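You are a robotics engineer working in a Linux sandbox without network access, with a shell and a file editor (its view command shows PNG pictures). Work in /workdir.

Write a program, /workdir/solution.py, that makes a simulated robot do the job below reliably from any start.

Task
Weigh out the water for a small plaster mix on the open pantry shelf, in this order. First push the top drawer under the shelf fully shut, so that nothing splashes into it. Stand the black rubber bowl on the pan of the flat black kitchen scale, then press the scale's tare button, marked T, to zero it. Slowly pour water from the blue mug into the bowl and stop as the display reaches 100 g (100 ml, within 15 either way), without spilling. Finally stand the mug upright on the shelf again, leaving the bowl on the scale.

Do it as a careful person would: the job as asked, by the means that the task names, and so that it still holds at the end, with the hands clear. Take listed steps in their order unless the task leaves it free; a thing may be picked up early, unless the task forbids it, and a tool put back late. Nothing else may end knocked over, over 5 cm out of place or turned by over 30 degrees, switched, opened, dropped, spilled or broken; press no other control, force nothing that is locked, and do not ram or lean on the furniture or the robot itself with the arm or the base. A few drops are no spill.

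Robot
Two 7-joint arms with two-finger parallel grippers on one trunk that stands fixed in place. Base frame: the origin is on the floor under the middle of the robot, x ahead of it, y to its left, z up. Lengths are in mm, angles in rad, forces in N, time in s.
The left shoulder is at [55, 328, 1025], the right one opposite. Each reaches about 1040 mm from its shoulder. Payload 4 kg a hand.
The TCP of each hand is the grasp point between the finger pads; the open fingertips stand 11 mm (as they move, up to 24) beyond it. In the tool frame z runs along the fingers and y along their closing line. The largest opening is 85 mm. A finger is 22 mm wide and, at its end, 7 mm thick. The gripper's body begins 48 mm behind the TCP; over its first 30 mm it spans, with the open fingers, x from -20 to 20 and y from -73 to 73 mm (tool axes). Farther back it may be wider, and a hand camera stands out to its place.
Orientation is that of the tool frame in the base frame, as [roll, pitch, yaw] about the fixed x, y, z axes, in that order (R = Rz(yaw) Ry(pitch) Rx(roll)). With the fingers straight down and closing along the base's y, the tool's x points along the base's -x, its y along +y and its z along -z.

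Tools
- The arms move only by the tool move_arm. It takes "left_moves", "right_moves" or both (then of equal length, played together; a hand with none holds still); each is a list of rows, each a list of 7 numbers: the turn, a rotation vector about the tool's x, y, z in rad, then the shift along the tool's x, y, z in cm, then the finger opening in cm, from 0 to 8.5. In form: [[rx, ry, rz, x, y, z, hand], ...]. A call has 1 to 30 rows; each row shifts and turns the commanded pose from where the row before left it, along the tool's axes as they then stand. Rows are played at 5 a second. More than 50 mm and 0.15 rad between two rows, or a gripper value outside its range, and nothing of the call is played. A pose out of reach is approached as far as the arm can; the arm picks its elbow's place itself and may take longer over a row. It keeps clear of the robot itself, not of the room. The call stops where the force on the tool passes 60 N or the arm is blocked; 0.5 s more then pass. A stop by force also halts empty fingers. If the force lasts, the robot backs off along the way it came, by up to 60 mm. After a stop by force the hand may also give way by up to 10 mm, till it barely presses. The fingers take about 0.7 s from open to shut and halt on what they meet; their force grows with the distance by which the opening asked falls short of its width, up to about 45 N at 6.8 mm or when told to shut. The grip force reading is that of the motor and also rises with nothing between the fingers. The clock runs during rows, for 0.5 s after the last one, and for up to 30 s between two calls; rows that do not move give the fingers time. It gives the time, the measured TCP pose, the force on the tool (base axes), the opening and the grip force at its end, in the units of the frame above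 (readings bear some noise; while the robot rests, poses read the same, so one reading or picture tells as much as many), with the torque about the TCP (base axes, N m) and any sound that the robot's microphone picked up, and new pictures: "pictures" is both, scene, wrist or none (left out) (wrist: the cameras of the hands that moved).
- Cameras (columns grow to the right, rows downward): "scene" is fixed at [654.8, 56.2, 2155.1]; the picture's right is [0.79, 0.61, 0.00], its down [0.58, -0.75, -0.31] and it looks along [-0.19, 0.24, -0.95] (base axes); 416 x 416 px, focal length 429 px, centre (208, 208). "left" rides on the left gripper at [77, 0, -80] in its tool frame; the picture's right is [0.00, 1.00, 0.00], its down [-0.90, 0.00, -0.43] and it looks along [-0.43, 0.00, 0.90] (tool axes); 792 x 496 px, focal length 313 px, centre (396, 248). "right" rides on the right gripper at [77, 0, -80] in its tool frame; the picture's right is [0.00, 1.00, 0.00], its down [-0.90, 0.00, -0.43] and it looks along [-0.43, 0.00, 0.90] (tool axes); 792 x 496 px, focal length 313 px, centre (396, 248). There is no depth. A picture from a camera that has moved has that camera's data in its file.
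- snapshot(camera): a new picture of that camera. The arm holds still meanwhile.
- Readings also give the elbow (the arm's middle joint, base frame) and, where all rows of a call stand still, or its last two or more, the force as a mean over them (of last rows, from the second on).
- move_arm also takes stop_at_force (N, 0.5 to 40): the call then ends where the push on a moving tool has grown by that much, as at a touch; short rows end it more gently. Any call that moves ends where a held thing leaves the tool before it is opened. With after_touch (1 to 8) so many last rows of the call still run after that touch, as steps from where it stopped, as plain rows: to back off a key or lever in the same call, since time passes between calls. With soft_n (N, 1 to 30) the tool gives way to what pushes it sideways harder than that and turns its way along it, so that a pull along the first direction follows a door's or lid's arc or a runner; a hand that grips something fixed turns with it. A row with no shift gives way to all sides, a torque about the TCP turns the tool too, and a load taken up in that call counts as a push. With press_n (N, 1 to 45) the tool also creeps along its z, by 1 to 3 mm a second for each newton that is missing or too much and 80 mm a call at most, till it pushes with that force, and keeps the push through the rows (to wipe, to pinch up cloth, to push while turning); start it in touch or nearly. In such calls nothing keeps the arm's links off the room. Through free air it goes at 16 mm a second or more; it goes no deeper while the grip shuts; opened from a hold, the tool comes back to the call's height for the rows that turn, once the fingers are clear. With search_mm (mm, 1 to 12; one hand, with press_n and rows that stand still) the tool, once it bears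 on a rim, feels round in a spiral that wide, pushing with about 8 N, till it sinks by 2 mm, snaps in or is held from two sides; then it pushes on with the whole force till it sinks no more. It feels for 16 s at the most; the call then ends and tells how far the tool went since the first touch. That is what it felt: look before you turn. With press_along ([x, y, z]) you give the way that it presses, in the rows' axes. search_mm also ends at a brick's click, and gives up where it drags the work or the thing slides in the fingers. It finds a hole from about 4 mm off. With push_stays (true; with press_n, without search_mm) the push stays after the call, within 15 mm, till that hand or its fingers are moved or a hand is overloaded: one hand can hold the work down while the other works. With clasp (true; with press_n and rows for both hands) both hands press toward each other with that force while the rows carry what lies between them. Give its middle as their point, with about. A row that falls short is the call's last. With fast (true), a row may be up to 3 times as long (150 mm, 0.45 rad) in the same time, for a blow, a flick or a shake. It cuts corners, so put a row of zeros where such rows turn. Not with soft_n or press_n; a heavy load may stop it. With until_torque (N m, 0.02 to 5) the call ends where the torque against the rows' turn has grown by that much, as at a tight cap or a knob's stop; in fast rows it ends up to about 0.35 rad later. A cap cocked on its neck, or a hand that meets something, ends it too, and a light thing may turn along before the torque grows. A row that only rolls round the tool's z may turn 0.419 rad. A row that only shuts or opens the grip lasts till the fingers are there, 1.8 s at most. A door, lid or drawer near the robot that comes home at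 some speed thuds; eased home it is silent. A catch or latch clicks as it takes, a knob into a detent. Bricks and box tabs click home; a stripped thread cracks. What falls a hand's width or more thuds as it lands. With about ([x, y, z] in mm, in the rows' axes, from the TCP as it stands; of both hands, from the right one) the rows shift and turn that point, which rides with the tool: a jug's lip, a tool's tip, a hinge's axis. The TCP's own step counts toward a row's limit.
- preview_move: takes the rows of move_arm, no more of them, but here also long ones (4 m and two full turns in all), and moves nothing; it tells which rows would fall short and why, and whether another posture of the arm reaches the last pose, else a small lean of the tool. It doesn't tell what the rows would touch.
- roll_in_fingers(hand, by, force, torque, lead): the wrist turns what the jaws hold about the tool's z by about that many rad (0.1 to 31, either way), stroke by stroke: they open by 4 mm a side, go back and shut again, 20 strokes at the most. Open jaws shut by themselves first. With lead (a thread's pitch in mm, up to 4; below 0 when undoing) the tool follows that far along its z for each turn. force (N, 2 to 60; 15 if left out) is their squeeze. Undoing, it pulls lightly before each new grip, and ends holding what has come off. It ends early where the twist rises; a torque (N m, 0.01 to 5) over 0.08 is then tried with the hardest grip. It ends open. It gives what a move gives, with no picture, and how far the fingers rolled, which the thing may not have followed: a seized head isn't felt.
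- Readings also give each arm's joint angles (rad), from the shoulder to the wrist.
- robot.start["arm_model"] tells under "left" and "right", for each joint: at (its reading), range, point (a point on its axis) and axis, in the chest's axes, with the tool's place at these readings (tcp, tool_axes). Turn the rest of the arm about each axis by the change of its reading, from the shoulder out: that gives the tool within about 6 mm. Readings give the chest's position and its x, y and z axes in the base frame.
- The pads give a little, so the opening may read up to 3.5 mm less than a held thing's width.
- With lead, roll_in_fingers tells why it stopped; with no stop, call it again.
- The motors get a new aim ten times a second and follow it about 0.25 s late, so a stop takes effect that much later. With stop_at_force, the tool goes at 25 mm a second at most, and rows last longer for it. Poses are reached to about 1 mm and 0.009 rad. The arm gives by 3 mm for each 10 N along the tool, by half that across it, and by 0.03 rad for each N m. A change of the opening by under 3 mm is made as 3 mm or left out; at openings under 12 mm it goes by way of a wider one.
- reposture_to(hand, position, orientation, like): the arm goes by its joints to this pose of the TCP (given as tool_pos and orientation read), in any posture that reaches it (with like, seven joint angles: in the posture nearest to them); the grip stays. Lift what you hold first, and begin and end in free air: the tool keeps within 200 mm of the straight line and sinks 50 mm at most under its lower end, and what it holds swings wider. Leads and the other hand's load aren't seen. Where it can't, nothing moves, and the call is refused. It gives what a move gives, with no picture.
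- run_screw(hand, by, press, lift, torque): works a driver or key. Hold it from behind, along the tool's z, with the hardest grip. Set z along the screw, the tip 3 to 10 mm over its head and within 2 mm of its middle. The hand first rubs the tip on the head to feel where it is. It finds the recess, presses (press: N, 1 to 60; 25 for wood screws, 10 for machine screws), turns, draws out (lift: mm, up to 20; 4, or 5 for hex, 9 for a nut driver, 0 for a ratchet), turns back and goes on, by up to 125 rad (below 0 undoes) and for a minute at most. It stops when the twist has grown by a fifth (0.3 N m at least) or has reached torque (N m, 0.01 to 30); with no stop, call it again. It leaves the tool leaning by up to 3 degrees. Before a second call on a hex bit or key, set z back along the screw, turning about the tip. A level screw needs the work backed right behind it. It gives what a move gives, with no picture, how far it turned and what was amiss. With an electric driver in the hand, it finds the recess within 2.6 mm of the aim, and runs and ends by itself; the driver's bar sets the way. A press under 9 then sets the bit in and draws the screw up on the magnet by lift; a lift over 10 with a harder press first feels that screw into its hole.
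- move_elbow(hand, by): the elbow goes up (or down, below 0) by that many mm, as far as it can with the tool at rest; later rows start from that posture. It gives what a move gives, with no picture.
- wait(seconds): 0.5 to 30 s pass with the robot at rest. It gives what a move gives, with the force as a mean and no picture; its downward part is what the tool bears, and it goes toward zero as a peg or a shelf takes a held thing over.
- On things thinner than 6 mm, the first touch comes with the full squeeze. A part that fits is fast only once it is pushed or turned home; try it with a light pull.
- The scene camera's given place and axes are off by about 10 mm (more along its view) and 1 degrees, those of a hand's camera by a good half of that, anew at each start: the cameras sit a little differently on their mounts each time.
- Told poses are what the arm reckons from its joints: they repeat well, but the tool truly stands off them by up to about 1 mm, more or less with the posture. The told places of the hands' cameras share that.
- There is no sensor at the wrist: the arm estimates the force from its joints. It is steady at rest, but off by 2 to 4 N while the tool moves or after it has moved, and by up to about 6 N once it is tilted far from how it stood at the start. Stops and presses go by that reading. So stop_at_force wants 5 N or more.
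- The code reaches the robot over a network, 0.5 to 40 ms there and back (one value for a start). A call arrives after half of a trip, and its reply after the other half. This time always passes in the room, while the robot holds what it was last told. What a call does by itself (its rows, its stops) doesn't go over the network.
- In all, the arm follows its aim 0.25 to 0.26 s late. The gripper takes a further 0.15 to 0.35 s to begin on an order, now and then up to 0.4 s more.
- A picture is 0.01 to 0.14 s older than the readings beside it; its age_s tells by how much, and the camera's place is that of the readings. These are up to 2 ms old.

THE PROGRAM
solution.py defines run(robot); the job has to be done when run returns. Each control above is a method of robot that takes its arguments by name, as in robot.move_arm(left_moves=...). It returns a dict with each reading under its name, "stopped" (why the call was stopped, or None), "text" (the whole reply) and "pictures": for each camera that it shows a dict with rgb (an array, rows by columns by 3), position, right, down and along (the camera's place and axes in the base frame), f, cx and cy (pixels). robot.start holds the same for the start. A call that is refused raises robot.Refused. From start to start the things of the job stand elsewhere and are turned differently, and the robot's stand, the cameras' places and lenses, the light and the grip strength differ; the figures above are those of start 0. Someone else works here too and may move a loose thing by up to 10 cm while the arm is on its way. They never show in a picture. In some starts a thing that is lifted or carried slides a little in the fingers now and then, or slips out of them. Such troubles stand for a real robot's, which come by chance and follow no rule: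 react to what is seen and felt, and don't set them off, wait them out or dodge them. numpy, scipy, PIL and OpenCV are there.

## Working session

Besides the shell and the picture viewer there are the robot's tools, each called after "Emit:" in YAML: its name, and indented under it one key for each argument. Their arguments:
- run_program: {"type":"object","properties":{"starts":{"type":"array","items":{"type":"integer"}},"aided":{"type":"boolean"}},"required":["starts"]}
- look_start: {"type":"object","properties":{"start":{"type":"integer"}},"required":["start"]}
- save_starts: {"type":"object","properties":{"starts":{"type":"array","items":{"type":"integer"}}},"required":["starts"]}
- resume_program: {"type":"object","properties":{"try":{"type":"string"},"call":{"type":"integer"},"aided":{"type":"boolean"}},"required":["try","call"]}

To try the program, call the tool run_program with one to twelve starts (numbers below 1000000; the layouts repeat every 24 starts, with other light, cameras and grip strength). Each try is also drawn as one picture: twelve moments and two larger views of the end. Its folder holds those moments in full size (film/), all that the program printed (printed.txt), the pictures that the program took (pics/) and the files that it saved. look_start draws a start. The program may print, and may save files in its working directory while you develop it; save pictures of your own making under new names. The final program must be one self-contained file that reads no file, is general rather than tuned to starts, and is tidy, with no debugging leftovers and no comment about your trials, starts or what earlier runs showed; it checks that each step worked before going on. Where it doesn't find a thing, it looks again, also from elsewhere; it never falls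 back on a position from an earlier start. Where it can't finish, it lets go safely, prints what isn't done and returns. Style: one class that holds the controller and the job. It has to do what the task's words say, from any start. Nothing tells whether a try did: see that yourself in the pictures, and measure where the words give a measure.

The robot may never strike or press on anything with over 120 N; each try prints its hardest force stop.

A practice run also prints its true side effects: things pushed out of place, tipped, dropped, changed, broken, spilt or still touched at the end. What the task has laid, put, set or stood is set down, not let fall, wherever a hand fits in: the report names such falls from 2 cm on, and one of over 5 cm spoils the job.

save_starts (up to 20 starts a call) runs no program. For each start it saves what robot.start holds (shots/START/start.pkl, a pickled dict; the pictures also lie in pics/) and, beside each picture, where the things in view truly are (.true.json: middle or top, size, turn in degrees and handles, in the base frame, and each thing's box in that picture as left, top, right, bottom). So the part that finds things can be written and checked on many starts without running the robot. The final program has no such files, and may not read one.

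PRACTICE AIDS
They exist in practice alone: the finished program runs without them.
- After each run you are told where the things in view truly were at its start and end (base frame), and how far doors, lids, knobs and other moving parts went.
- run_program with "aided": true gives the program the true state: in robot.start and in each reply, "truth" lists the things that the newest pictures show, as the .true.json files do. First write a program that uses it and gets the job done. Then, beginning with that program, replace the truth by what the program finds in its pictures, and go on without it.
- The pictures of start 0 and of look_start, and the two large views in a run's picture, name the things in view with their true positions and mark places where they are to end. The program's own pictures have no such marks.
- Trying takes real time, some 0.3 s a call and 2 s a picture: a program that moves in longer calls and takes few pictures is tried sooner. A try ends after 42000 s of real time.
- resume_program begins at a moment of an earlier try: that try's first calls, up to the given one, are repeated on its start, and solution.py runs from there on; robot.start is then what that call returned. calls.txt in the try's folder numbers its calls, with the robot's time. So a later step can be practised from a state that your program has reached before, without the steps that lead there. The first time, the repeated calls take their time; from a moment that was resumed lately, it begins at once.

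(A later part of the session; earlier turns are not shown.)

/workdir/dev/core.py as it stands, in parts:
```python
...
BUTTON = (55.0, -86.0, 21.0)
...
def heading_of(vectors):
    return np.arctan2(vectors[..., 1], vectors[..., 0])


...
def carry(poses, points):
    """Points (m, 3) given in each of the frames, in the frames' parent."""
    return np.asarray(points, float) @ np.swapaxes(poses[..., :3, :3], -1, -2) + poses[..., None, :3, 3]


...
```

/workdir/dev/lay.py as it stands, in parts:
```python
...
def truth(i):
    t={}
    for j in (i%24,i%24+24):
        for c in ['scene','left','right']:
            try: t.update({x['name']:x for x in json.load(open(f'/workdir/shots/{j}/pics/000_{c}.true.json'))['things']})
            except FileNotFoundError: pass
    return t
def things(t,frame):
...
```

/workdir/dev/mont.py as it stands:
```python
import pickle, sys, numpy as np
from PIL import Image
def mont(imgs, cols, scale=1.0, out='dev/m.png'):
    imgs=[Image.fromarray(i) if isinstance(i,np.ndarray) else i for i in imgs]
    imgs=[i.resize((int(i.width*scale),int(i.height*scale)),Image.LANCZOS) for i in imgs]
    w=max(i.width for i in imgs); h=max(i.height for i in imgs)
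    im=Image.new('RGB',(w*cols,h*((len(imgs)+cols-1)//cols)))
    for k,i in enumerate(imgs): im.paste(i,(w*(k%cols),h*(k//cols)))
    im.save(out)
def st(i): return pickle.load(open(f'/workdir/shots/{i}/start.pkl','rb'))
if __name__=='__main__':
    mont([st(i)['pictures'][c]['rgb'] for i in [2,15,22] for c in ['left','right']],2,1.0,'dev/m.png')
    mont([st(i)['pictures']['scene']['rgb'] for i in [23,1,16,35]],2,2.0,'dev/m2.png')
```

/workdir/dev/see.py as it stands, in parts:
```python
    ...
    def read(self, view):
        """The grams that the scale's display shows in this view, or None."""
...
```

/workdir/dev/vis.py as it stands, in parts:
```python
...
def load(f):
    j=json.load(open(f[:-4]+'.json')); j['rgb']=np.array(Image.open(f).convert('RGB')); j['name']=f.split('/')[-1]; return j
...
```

```bash
cd /workdir; cat runs/007_start2/printed.txt | cut -c1-250; echo; cat runs/010_start2/printed.txt | cut -c1-400; cat runs/011_start2/printed.txt | cut -c1-400;  cat dev/exp1.py; head -c 1500 runs/007_start2/calls.txt
```

```text
t=37.1 ready right [ -60.1 -396.8  -75.8] F [-0.1, 0.1, 0.4] [0.08, 0.36, -0.22] w 0.0 24.2 stop None []
t=40.2 touch right [ -59.6 -355.6  -75.3] F [-0.7, 1.2, 1.5] [0.09, 0.39, -0.36] w 0.0 23.9 stop stopped in row 13 (right hand): the force on the tool changed by as much as was asked; the commanded pose now lies on the row's line, as far along as the
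t=41.5 push right [ -60.  -338.5  -76.4] F [-4.4, 2.4, 1.7] [-0.09, 0.45, -0.45] w 0.0 20.2 stop None []
t=42.9 push right [ -59.7 -317.3  -76.4] F [-3.3, 0.7, 1.7] [-0.05, 0.45, -0.35] w 0.0 19.6 stop None []
t=44.2 push right [ -60.  -297.9  -76.5] F [-3.9, 1.0, 3.2] [-0.08, 0.53, -0.32] w 0.0 19.4 stop None []
t=45.5 push right [ -58.9 -275.5  -76.3] F [-0.4, 1.5, 1.9] [0.07, 0.36, -0.35] w 0.0 24.1 stop None []
17.5
t=47.7 home right [ -59.5 -256.2  -76.5] F [-1.8, 1.8, 1.4] [0.01, 0.19, -0.47] w 0.0 24.6 stop stopped in row 8 (right hand): the force on the tool changed by as much as was asked; the commanded pose now lies on the row's line, as far along as the t
-0.0
t=48.9 home right [ -59.6 -256.7  -76.3] F [-1.7, 1.4, 1.7] [0.0, 0.26, -0.47] w 0.0 24.4 stop stopped in row 3 (right hand): the force on the tool changed by as much as was asked; the commanded pose now lies on the row's line, as far along as the to
-0.0
-0.0
again 1.0540108284732823
t=73.5 in left [  81.8 -227.7   56.7] F [0.9, -0.6, 0.5] [0.02, 0.22, 0.05] w 34.4 0.0 stop None []
t=74.8 pinch left [  81.7 -228.2   57.2] F [0.3, -0.5, 0.0] [0.02, 0.17, -0.05] w 5.6 28.4 stop None []
{'name': 'rubber bowl', 'centre': [601.0, -9.0, 1065.0], 'size': [120.0, 117.0, 60.0], 'yaw': -164.0, 'tilt': 1, 'foot_top_z': [1033.0, 1097.0]}
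t=76.1 lift left [  81.4 -228.7   90.4] F [0.6, -0.9, -1.7] [0.05, 0.12, -0.15] w 5.6 28.3 stop None []
{'name': 'rubber bowl', 'centre': [601.0, -8.0, 1098.0], 'size': [120.0, 117.0, 60.0], 'yaw': -164.0, 'tilt': 1, 'foot_top_z': [1066.0, 1130.0]}
t=79.1 over left [-90.9 -98.6  88.4] F [-1.2, -0.9, -3.8] [-0.06, -0.37, 0.12] w 5.6 28.0 stop None []
{'name': 'rubber bowl', 'centre': [728.0, 166.0, 1097.0], 'size': [120.0, 117.0, 60.0], 'yaw': -161.0, 'tilt': 1, 'foot_top_z': [1064.0, 1129.0]}
t=81.0 down left [-91.9 -98.6  75.3] F [0.0, -1.4, 0.6] [0.21, 0.06, 0.15] w 5.6 28.8 stop stopped in row 7 (left hand): the force on the tool changed by as much as was asked; the commanded pose now lies on the row's line, as far along as the tool go
{'name': 'rubber bowl', 'centre': [728.0, 167.0, 1084.0], 'size': [120.0, 117.0, 60.0], 'yaw': -161.0, 'tilt': 2, 'foot_top_z': [1051.0, 1116.0]}
{'name': 'rubber bowl', 'centre': [728.0, 168.0, 1082.0], 'size': [120.0, 117.0, 60.0], 'yaw': -160.0, 'tilt': 0, 'foot_top_z': [1052.0, 1112.0]}
again 0.8477733862145151
t=105.3 tare left [ -86.8 -176.6   44.5] F [-0.8, 0.1, 5.7] [-0.04, -0.06, 0.07] w 0.0 20.4 stop None ['heard: click']
again 5.794701743511351
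t=137.1 in left [-335.8 -178.3   70.7] F [-0.8, -0.6, 0.6] [-0.01, 0.04, 0.14] w 85.1 0.0 stop None []
t=138.8 clasp left [-335.5 -178.3   70.8] F [-0.2, -1.2, 0.4] [-0.03, -0.08, 0.16] w 78.7 29.6 stop None []
{'name': 'mug', 'centre': [635.0, 371.0, 1082.0], 'size': [116.0, 78.0, 95.0], 'yaw': 23.0, 'tilt': 0, 'foot_top_z': [1034.0, 1129.0], 'handles': [[685.0, 392.0, 1089.0]]}
t=141.3 lift left [-335.7 -179.2  161.1] F [-0.5, 0.2, -6.6] [0.16, -0.03, -0.08] w 78.7 30.3 stop None []
{'name': 'mug', 'centre': [635.0, 371.0, 1172.0], 'size': [116.0, 78.0, 95.0], 'yaw': 23.0, 'tilt': 0, 'foot_top_z': [1124.0, 1219.0], 'handles': [[684.0, 392.0, 1180.0]]}
t=147.0 over left [ -97.  -117.3  161.3] F [0.3, -0.2, -6.2] [0.08, -0.07, 0.04] w 78.7 29.1 stop None []
{'name': 'mug', 'centre': [697.0, 118.0, 1170.0], 'size': [116.0, 78.0, 95.0], 'yaw': -22.0, 'tilt': 1, 'foot_top_z': [1122.0, 1218.0], 'handles': [[747.0, 98.0, 1178.0]]}
t=150.6 tilt 15 left [ -86.1 -114.1  168.3] F [-0.6, 0.1, -6.7] [-0.16, -0.24, 0.0] w 78.7 29.5 stop None []
{'name': 'mug', 'centre': [697.0, 105.0, 1176.0], 'size': [116.0, 78.0, 95.0], 'yaw': -14.0, 'tilt': 15, 'foot_top_z': [1114.0, 1238.0], 'handles': [[750.0, 93.0, 1177.0]]} {'name': 'rubber bowl', 'centre': [728.0, 168.0, 1082.0], 'size': [120.0, 117
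t=153.1 tilt 25 left [ -78.8 -106.8  170.7] F [-0.4, 0.0, -6.5] [-0.01, -0.22, -0.09] w 78.7 29.0 stop None []
{'name': 'mug', 'centre': [703.0, 95.0, 1178.0], 'size': [116.0, 78.0, 95.0], 'yaw': -8.0, 'tilt': 25, 'foot_top_z': [1109.0, 1247.0], 'handles': [[757.0, 91.0, 1174.0]]} {'name': 'rubber bowl', 'centre': [728.0, 168.0, 1082.0], 'size': [120.0, 117.0
t=154.7 tilt 30 left [ -76.4 -102.6  167. ] F [1.0, -0.8, -5.9] [0.12, 0.04, 0.15] w 78.7 29.6 stop None []
{'name': 'mug', 'centre': [707.0, 92.0, 1175.0], 'size': [116.0, 78.0, 95.0], 'yaw': -4.0, 'tilt': 30, 'foot_top_z': [1103.0, 1247.0], 'handles': [[760.0, 91.0, 1169.0]]} {'name': 'rubber bowl', 'centre': [728.0, 168.0, 1082.0], 'size': [120.0, 117.0
t=156.2 tilt 35 left [-73.  -96.8 153.1] F [0.6, -1.0, -5.3] [0.09, 0.03, 0.21] w 78.7 29.7 stop None []
{'name': 'mug', 'centre': [712.0, 88.0, 1161.0], 'size': [116.0, 78.0, 95.0], 'yaw': -1.0, 'tilt': 35, 'foot_top_z': [1087.0, 1235.0], 'handles': [[766.0, 91.0, 1153.0]]} {'name': 'rubber bowl', 'centre': [728.0, 168.0, 1082.0], 'size': [120.0, 117.0
t=157.7 tilt 40 left [-71.7 -91.5 140.9] F [-1.0, 0.1, -6.8] [-0.03, -0.32, 0.01] w 78.7 28.9 stop None []
{'name': 'mug', 'centre': [718.0, 86.0, 1150.0], 'size': [116.0, 78.0, 95.0], 'yaw': 3.0, 'tilt': 40, 'foot_top_z': [1074.0, 1225.0], 'handles': [[771.0, 93.0, 1140.0]]} {'name': 'rubber bowl', 'centre': [728.0, 168.0, 1082.0], 'size': [120.0, 117.0,
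t=159.1 tilt 44 left [-71.2 -86.6 141.7] F [0.5, -0.4, -5.2] [-0.03, -0.05, 0.02] w 78.7 29.0 stop None []
{'name': 'mug', 'centre': [723.0, 84.0, 1151.0], 'size': [116.0, 78.0, 95.0], 'yaw': 5.0, 'tilt': 44, 'foot_top_z': [1074.0, 1228.0], 'handles': [[775.0, 94.0, 1139.0]]} {'name': 'rubber bowl', 'centre': [728.0, 168.0, 1082.0], 'size': [120.0, 117.0,
t=160.5 tilt 48 left [-70.1 -81.  142. ] F [1.2, 0.4, -7.5] [-0.13, -0.18, 0.02] w 78.7 28.7 stop None []
{'name': 'mug', 'centre': [730.0, 83.0, 1152.0], 'size': [116.0, 78.0, 95.0], 'yaw': 8.0, 'tilt': 48, 'foot_top_z': [1074.0, 1229.0], 'handles': [[781.0, 95.0, 1139.0]]} {'name': 'rubber bowl', 'centre': [728.0, 168.0, 1082.0], 'size': [120.0, 117.0,
t=161.7 tilt 51 left [-70.5 -77.7 142.9] F [0.0, -2.3, -7.0] [0.26, -0.27, 0.15] w 78.7 29.3 stop None []
{'name': 'mug', 'centre': [734.0, 83.0, 1153.0], 'size': [116.0, 78.0, 95.0], 'yaw': 10.0, 'tilt': 51, 'foot_top_z': [1076.0, 1231.0], 'handles': [[784.0, 97.0, 1139.0]]} {'name': 'rubber bowl', 'centre': [728.0, 168.0, 1082.0], 'size': [120.0, 117.0
t=162.8 tilt 54 left [-69.9 -74.5 139.8] F [-0.1, -1.5, -5.3] [0.32, -0.06, 0.04] w 78.7 28.8 stop None []
{'name': 'mug', 'centre': [738.0, 82.0, 1151.0], 'size': [116.0, 78.0, 95.0], 'yaw': 12.0, 'tilt': 54, 'foot_top_z': [1074.0, 1229.0], 'handles': [[787.0, 98.0, 1136.0]]} {'name': 'rubber bowl', 'centre': [728.0, 168.0, 1082.0], 'size': [120.0, 117.0
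t=163.9 tilt 57 left [-71.4 -69.8 136.8] F [-0.6, 0.6, -5.8] [-0.12, -0.16, -0.14] w 78.7 29.0 stop None []
{'name': 'mug', 'centre': [743.0, 83.0, 1149.0], 'size': [116.0, 78.0, 95.0], 'yaw': 13.0, 'tilt': 57, 'foot_top_z': [1072.0, 1226.0], 'handles': [[791.0, 101.0, 1133.0]]} {'name': 'rubber bowl', 'centre': [728.0, 168.0, 1082.0], 'size': [120.0, 117.
t=167.6 tilt 60 left [-72.1 -67.1 133.4] F [0.3, -1.1, -3.3] [0.17, 0.01, 0.05] w 78.7 28.9 stop None []
{'name': 'mug', 'centre': [747.0, 83.0, 1147.0], 'size': [116.0, 78.0, 95.0], 'yaw': 15.0, 'tilt': 60, 'foot_top_z': [1070.0, 1224.0], 'handles': [[794.0, 103.0, 1129.0]]} {'name': 'rubber bowl', 'centre': [728.0, 168.0, 1082.0], 'size': [120.0, 117.
t=168.7 tilt 62 left [-73.  -65.  133.3] F [-0.6, -1.7, -4.1] [0.14, -0.05, 0.1] w 78.7 28.8 stop None []
{'name': 'mug', 'centre': [749.0, 84.0, 1147.0], 'size': [116.0, 78.0, 95.0], 'yaw': 16.0, 'tilt': 62, 'foot_top_z': [1071.0, 1223.0], 'handles': [[796.0, 104.0, 1129.0]]} {'name': 'rubber bowl', 'centre': [728.0, 168.0, 1082.0], 'size': [120.0, 117.
t=169.6 tilt 64 left [-74.3 -62.8 134.4] F [0.1, -0.6, -5.7] [0.06, -0.15, -0.01] w 78.7 28.9 stop None []
{'name': 'mug', 'centre': [752.0, 85.0, 1149.0], 'size': [116.0, 78.0, 95.0], 'yaw': 16.0, 'tilt': 64, 'foot_top_z': [1073.0, 1225.0], 'handles': [[798.0, 106.0, 1130.0]]} {'name': 'rubber bowl', 'centre': [728.0, 168.0, 1082.0], 'size': [120.0, 117.
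t=170.5 tilt 66 left [-75.4 -61.5 134.2] F [-0.7, -0.7, -5.8] [0.04, -0.2, 0.08] w 78.7 28.8 stop None []
{'name': 'mug', 'centre': [754.0, 86.0, 1149.0], 'size': [116.0, 78.0, 95.0], 'yaw': 17.0, 'tilt': 66, 'foot_top_z': [1074.0, 1224.0], 'handles': [[800.0, 108.0, 1130.0]]} {'name': 'rubber bowl', 'centre': [728.0, 168.0, 1082.0], 'size': [120.0, 117.
t=174.1 tilt 68 left [-76.1 -59.8 134.8] F [-0.4, -0.7, -5.9] [0.03, -0.19, 0.02] w 78.7 29.1 stop None []
{'name': 'mug', 'centre': [756.0, 87.0, 1150.0], 'size': [116.0, 78.0, 95.0], 'yaw': 18.0, 'tilt': 68, 'foot_top_z': [1076.0, 1225.0], 'handles': [[801.0, 109.0, 1130.0]]} {'name': 'rubber bowl', 'centre': [728.0, 168.0, 1082.0], 'size': [120.0, 117.
t=175.1 tilt 70 left [-77.5 -57.7 135. ] F [-0.7, -0.8, -4.4] [0.07, -0.14, 0.02] w 78.7 29.3 stop None []
{'name': 'mug', 'centre': [759.0, 88.0, 1151.0], 'size': [116.0, 78.0, 95.0], 'yaw': 19.0, 'tilt': 70, 'foot_top_z': [1077.0, 1225.0], 'handles': [[803.0, 111.0, 1131.0]]} {'name': 'rubber bowl', 'centre': [728.0, 168.0, 1082.0], 'size': [120.0, 117.
t=190.2 down left [-336.4 -179.4   73.4] F [-0.5, 0.7, -1.6] [-0.14, 0.08, -0.02] w 78.4 28.5 stop stopped in row 6 (left hand): the force on the tool changed by as much as was asked; the commanded pose now lies on the row's line, as far along as the
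{'top pantry drawer': {'name': 'top pantry drawer', 'centre': [818.0, 15.0, 805.0], 'handles': [[574.0, 15.0, 954.0]], 'moves': 'slides', 'axis': [-1.0, 0.0, 0.0], 'now': -0.0, 'shut_open': [0.0, 430.0]}, 'rubber bowl': {'name': 'rubber bowl', 'centr

again 6.863415779427674
again 6.86207298538177
t=143.2 clasp left [-336.1 -178.7   50.9] F [1.0, -0.4, -2.0] [-0.17, -0.28, 0.37] w 78.1 30.1 stop None []
t=147.5 lift left [-336.5 -179.1  136.8] F [1.1, -0.9, -6.6] [0.1, -0.19, -0.01] w 78.1 30.0 stop None []
t=151.4 over left [-166.7  -95.3  137.6] F [0.1, -1.2, -7.6] [-0.11, -0.16, 0.18] w 78.1 29.9 stop None []
HOLD [[0.24889, -0.6859, 0.68381, 0.0], [-0.23459, -0.7277, -0.64453, 0.0], [0.93969, 0.0, -0.34202, 50.0], [0.0, 0.0, 0.0, 1.0]] -1.2794337513494134 -0.23662270783811756 -29.999999999999996
{'name': 'mug', 'centre': [718.0, 203.0, 1168.0], 'size': [116.0, 78.0, 95.0], 'yaw': 29.0, 'tilt': 0, 'foot_top_z': [1120.0, 1215.0], 'handles': [[764.0, 229.0, 1176.0]]}
160.0 46
161.3 49
162.7 52
164.0 55
165.5 59
167.1 63
169.6 2
again 10.428365116488473
again 10.346218532330909
t=136.9 clasp left [-336.6 -179.4   70.5] F [-1.0, -1.6, -0.3] [0.08, -0.18, 0.13] w 78.1 29.1 stop None []
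t=142.0 lift left [-335.9 -178.9  156.8] F [0.4, -0.1, -6.7] [0.09, -0.1, 0.04] w 78.1 29.3 stop None []
t=145.9 over left [-176.1  -78.9  156.1] F [1.3, -0.3, -5.9] [-0.03, 0.06, 0.06] w 77.3 27.3 stop None []
HOLD [[0.64063, 0.08183, 0.76348, 0.0], [0.0526, -0.99665, 0.06269, 0.0], [0.76604, 0.0, -0.64279, 70.0], [0.0, 0.0, 0.0, 1.0]] -0.9652744859904342 -0.23662270783811756 -59.99999999999999
{'name': 'mug', 'centre': [736.0, 199.0, 1164.0], 'size': [116.0, 78.0, 95.0], 'yaw': -14.0, 'tilt': 2, 'foot_top_z': [1115.0, 1214.0], 'handles': [[789.0, 186.0, 1170.0]]}
153.8 46
155.1 49
156.4 52
157.8 55
159.4 59
161.1 63
162.8 65

    # ---- The job ----

    def choose(self, ways_for, hands=HANDS):
        plans = []
        for hand in hands:
            ways, cost = ways_for(hand)[:2]
            plans.append((*self.plan(hand, ways, cost), hand, ways))
        total, index, track, hand, ways = min(plans, key=lambda plan: plan[0])
        if not np.isfinite(total):
            raise RuntimeError("no plan")
        self.swing(hand, track[0])
        self.go(hand, ways[index, 0])
        return hand, ways[index]

    def again(self, hand, ways_for):
        ways, cost, *more = ways_for(hand)
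        total, index, track = self.plan(hand, ways, cost, from_here=True)
        print('again', total)
        if not np.isfinite(total):
            raise RuntimeError("no plan again")
        return ways[index], [m[index] for m in more[0]] if more else None

    def snap(self, cam):
        r = self.robot.snapshot(camera=cam)
        self.tr(r)

    def tr(self, r):
        for t in r.get('truth') or []: self.truth[t['name']] = t
        self.things.update(things(self.truth, frame))

    def show(self, hand, what):
        s = self.state
        print(f"t={s['time']:.1f}", what, hand, (np.linalg.inv(self.things['bay']) @ self.pose(hand))[:3, 3].round(1), 'F', s[hand+'_ft_force'], s[hand+'_ft_torque'], 'w', s[hand+'_grip_width'], s[hand+'_grip_force'], 'stop', s['stopped'], [l for l in s['text'].split('\n') if 'heard' in l])

    def run(self):
        self.truth = dict(TRUTH)
        self.tr(self.robot.start); self.rail = RAIL_SHUT
        self.snap('scene')
        hand, way = self.choose(self.pour_ways)
        eye = self.other(hand); self.snap(hand)
        way, (hold, lip, heading) = self.again(hand, self.pour_ways)
        self.go(hand, way[0], way[1])
        track = self.postures(hand, way[None, 2:], from_here=True)[1][0]
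        busy = self.body_balls(hand, track[::3])
        loads = fill(way[None, 4:])[0, ::2] @ np.linalg.inv(hold)
        busy = np.vstack([busy, np.column_stack([carry(loads, [(0, 0, 25), (0, 0, 70), (55, 0, 55)]).reshape(-1, 3), np.tile([48, 48, 30], len(loads))])])
        _, watch = self.choose(lambda h: self.watch_ways(h, busy), [eye])
        self.go(eye, watch[1]); self.go(eye, self.command[eye] @ frame((0, 0, -30), (0, 0.35, 0)))
        for attempt in range(4):
            self.snap(hand)
            way, (hold, lip, heading) = self.again(hand, self.pour_ways)
            self.go(hand, way[1])
            self.feel(hand, way[2], 10, step=8)
            self.grip(hand, 0); self.show(hand, 'clasp')
            try:
                self.go(hand, way[3], step=5); self.show(hand, 'lift')
                self.go(hand, way[4], step=12, turn=0.05); self.show(hand, 'over')
                break
            except RuntimeError as e:
                self.show(hand, 'slip'); self.grip(hand, WIDE); self.go(hand, way[0]); self.snap(hand); print(self.truth['mug'])
        print('HOLD', hold.round(5).tolist(), lip, heading, np.degrees(lip - heading_of(hold[:3, 2])))
        self.snap(hand); print(self.truth['mug'])
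        tilts = np.arange(0, 90.1, 0.25) * DEG
        poses = self.pour_poses(hold[None], lip[None], heading[None], tilts)[0][0] @ hold
        self.play(hand, poses[6:4 * 40 + 1:6]); last = 160
        for k, per in STEPS:
            if per:
                self.play(hand, poses[np.linspace(last, 4 * k, per + 1).round().astype(int)[1:]]); last = 4 * k
            else: self.state = self.robot.wait(seconds=k)
            print(self.state['time'], k); self.snap(eye)
        self.play(hand, poses[:last:8][::-1]); self.snap(eye); self.robot.wait(seconds=2); self.snap(eye)


def run(robot):
    np.set_printoptions(precision=2, suppress=True, linewidth=200)
    WaterWeigher(robot).run()
1 1.3 s move_arm
2 2.6 s move_arm
3 5.3 s reposture_to
4 7.9 s reposture_to
5 10.6 s reposture_to
6 13.1 s reposture_to
7 15.4 s reposture_to
8 17.6 s reposture_to
9 19.8 s reposture_to
10 22.7 s reposture_to
11 25.6 s reposture_to
12 25.6 s snapshot
13 25.6 s snapshot
14 25.6 s snapshot
15 28.3 s reposture_to
16 30.7 s reposture_to
17 32.8 s reposture_to
18 34.9 s reposture_to
19 35.6 s move_arm
20 37.1 s move_arm
21 37.1 s snapshot
22 40.2 s move_arm
23 41.5 s move_arm
24 42.9 s move_arm
25 44.2 s move_arm
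26 45.5 s move_arm
27 45.5 s snapshot
28 47.7 s move_arm
29 47.7 s snapshot
30 48.9 s move_arm
31 48.9 s snapshot
32 50.6 s move_arm
33 50.6 s snapshot
34 52.3 s move_arm
35 54.7 s reposture_to
36 57.0 s reposture_to
37 59.7 s reposture_to
38 62.2 s reposture_to
39 62.3 s snapshot
40 64.8 s reposture_to
41 67.4 s reposture_to
42 68.1 s move_arm
43 69.6 s move_arm
44 69.6 s snapshot
45 71.1 s move_arm
46 71.2 s snapshot
47 73.5 s move_arm
48 74.8 s move_arm
49 74.8 s snapshot
50 76.1 s move_arm
51 76.2 s snapshot
52 79.1 s move_arm
53 79.1 s snapshot
54 79.1 s snapshot
55 81.0 s move_arm
56 81.0 s snapshot
57 82.1 s move_arm
58 84.2 s move_arm
59 84.2 s snapshot
60 86.8 s reposture_to
61 88.8 s reposture_to
62 90.6 s reposture_to
63 90.6 s snapshot
64 93.7 s reposture_to
65 95.7 s reposture_to
66 98.4 s reposture_to
67 99.1 s move_arm
68 100.4 s move_arm
69 100.4 s snapshot
70 102.7 s move_arm
71 102.7 s snapshot
72 105.3 s move_arm
73 106.8 s move_arm
74 108.5 s move_arm
```

View /workdir/runs/007_start2/film.png

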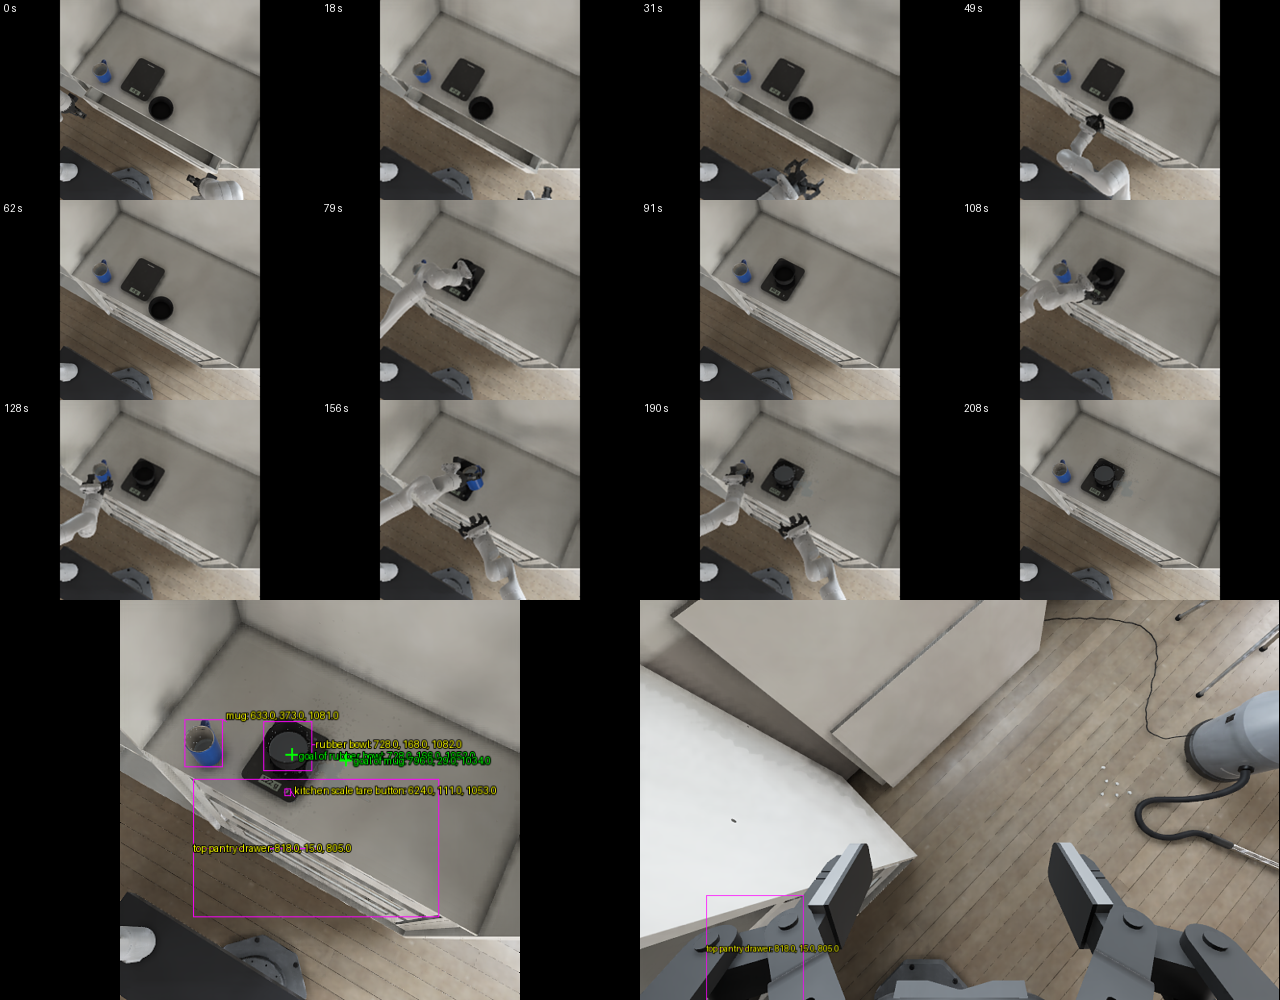

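```bash
cd /workdir; grep -n "home\|touch" runs/007_start2/printed.txt | cut -c1-600 | sed 's/stopped in.*heard/…heard/'; ls runs/007_start2/pics | grep png | tr '\n' ' '; echo; ls runs/010_start2/pics | grep png | tr '\n' ' '; echo; ls runs/011_start2/pics | grep png | tr '\n' ' '; ls runs/009_start2/pics runs/009_start2/film; cat runs/009_start2/calls.txt | tail -5; python3 - <<'E'
import pickle
s=pickle.load(open('shots/2/start.pkl','rb')); print(s.keys()); print(s['pictures']['left'].keys())
E
```

```text
2:t=40.2 touch right [ -59.6 -355.6  -75.3] F [-0.7, 1.2, 1.5] [0.09, 0.39, -0.36] w 0.0 23.9 stop stopped in row 13 (right hand): the force on the tool changed by as much as was asked; the commanded pose now lies on the row's line, as far along as the tool got []
8:t=47.7 home right [ -59.5 -256.2  -76.5] F [-1.8, 1.8, 1.4] [0.01, 0.19, -0.47] w 0.0 24.6 stop …heard: click']
10:t=48.9 home right [ -59.6 -256.7  -76.3] F [-1.7, 1.4, 1.7] [0.0, 0.26, -0.47] w 0.0 24.4 stop stopped in row 3 (right hand): the force on the tool changed by as much as was asked; the commanded pose now lies on the row's line, as far along as the tool got []
000_left.png 000_right.png 000_scene.png 016_scene.png 017_left.png 018_right.png 027_right.png 034_right.png 036_right.png 039_right.png 041_right.png 049_scene.png 055_left.png 057_left.png 061_left.png 063_left.png 066_left.png 067_scene.png 069_left.png 073_left.png 078_scene.png 085_left.png 088_left.png 093_left.png 096_scene.png 102_left.png 104_left.png 111_right.png 115_left.png 117_left.png 120_left.png 122_right.png 124_right.png 126_right.png 129_right.png 131_right.png 133_right.png 135_right.png 137_right.png 139_right.png 141_right.png 144_right.png 145_left.png 147_right.png 149_right.png 151_right.png 153_right.png 155_right.png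 156_left.png 158_right.png 160_right.png 163_right.png 166_left.png 171_left.png 179_scene.png 
098_scene.png 099_scene.png 106_left.png 115_left.png 123_left.png 127_right.png 129_right.png 131_right.png 133_right.png 135_right.png 137_right.png 140_right.png 143_right.png 146_right.png 
099_scene.png 100_scene.png 104_left.png 114_left.png 122_left.png 126_right.png 128_right.png 130_right.png 132_right.png 134_right.png 136_right.png 139_right.png 142_right.png 145_right.png runs/009_start2/film:
00_137s.png
01_137s.png
02_137s.png
03_137s.png
04_137s.png
05_137s.png
06_142s.png
07_142s.png
08_142s.png
09_142s.png
10_142s.png
11_142s.png
91 133.3 s snapshot
92 137.1 s move_arm
93 138.8 s move_arm
94 140.3 s move_arm
95 142.2 s move_arm
dict_keys(['stopped', 'text', 'time', 'left_tool_pos', 'left_orientation', 'left_ft_force', 'left_ft_torque', 'left_grip_width', 'left_grip_force', 'left_joint angles', 'left_elbow', 'right_tool_pos', 'right_orientation', 'right_ft_force', 'right_ft_torque', 'right_grip_width', 'right_grip_force', 'right_joint angles', 'right_elbow', 'chest position', 'chest axes', 'pictures', 'arm_model'])
dict_keys(['position', 'right', 'down', 'along', 'f', 'cx', 'cy', 'age_s', 'rgb'])ls: cannot access 'runs/009_start2/pics': No such file or directory
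```

```bash
cd /workdir; python3 - <<'E'
exec(open('/workdir/dev/v0.py').read())
for i in range(24):
    T=lay.things(lay.truth(i),frame); B=np.linalg.inv(T['bay'])
    def d(n): 
        p=B@T[n]; return np.r_[p[:2,3],np.degrees(heading_of(p[:3,0]))].round()
    btn=carry(B@T['scale'],[BUTTON])[0]
    print(i,'robot',np.r_[B[:2,3],np.degrees(heading_of(B[:3,0]))].round(),'mug',d('mug'),'scale',d('scale'),'btn',btn[:2].round(),'bowl',d('bowl')[:2])
E
```

```text
0 robot [ -22. -793.   45.] mug [-105. -196. -158.] scale [106. -83.   0.] btn [ 161. -169.] bowl [445. -71.]
1 robot [  78. -943.   90.] mug [-223. -199.   92.] scale [ 91. -83.   0.] btn [ 146. -169.] bowl [ 367. -193.]
2 robot [  28. -793.   90.] mug [-335. -175.  113.] scale [-138.  -83.    0.] btn [ -83. -169.] bowl [  36. -192.]
3 robot [ -22. -793.   90.] mug [-398.  -39.  125.] scale [  -2. -166.    0.] btn [  53. -252.] bowl [379. -11.]
4 robot [  78. -793.   90.] mug [-79. -91. -78.] scale [193. -83.   0.] btn [ 248. -169.] bowl [373. -18.]
5 robot [  28. -793.   90.] mug [-427.  -14.   40.] scale [-121.  -83.    0.] btn [ -66. -169.] bowl [75. -9.]
6 robot [  28. -793.   90.] mug [-203.  158.   11.] scale [-2. 47.  0.] btn [ 53. -39.] bowl [233. -72.]
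7 robot [  78. -793.   90.] mug [-409.  -13.  122.] scale [ 32. -83.   0.] btn [  87. -169.] bowl [ 371. -190.]
8 robot [  78. -793.   90.] mug [-185.  100. -128.] scale [142. -83.   0.] btn [ 197. -169.] bowl [331. 112.]
9 robot [  28. -793.   90.] mug [ 11. -31. -77.] scale [192. -83.   0.] btn [ 247. -169.] bowl [ 377. -172.]
10 robot [  28. -793.   90.] mug [-407.   23.  -63.] scale [-2. 18.  0.] btn [ 53. -68.] bowl [ 311. -179.]
11 robot [  28. -793.   90.] mug [-323. -151. -101.] scale [134. -83.   0.] btn [ 189. -169.] bowl [321. -21.]
12 robot [ -22. -843.   90.] mug [-427.   75. -158.] scale [-164.  -83.    0.] btn [-109. -169.] bowl [246. -64.]
13 robot [  78. -793.   90.] mug [-287. -109.   13.] scale [  -2. -176.    0.] btn [  53. -262.] bowl [ 267. -138.]
14 robot [  28. -843.   90.] mug [-220.   55.   97.] scale [-70. -83.   0.] btn [ -15. -169.] bowl [152. -15.]
15 robot [  28. -843.  135.] mug [-193.  106. -103.] scale [ -2. 100.  -0.] btn [53. 14.] bowl [221. 158.]
16 robot [  28. -793.   90.] mug [ -47.   -3. -147.] scale [184. -83.   0.] btn [ 239. -169.] bowl [394. -40.]
17 robot [ -22. -793.   90.] mug [-404. -136. -177.] scale [  -2. -130.    0.] btn [  53. -216.] bowl [ 383. -191.]
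18 robot [ -22. -793.   90.] mug [-444.   10.  -27.] scale [-91. -83.   0.] btn [ -36. -169.] bowl [178. -72.]
19 robot [  28. -793.   90.] mug [-179.   17.  -24.] scale [113. -83.   0.] btn [ 168. -169.] bowl [ 318. -137.]
20 robot [  78. -843.   90.] mug [-379.   54. -118.] scale [-59. -83.   0.] btn [  -4. -169.] bowl [339. -28.]
21 robot [  28. -843.   90.] mug [-382.   41. -110.] scale [-184.  -83.    0.] btn [-129. -169.] bowl [ 118. -149.]
22 robot [ -72. -793.   90.] mug [-342. -183.  143.] scale [  -2. -176.    0.] btn [  53. -262.] bowl [205. -99.]
23 robot [ -22. -793.   45.] mug [-240.   75.   21.] scale [106. -82.   0.] btn [ 161. -168.] bowl [ 369. -165.]
```

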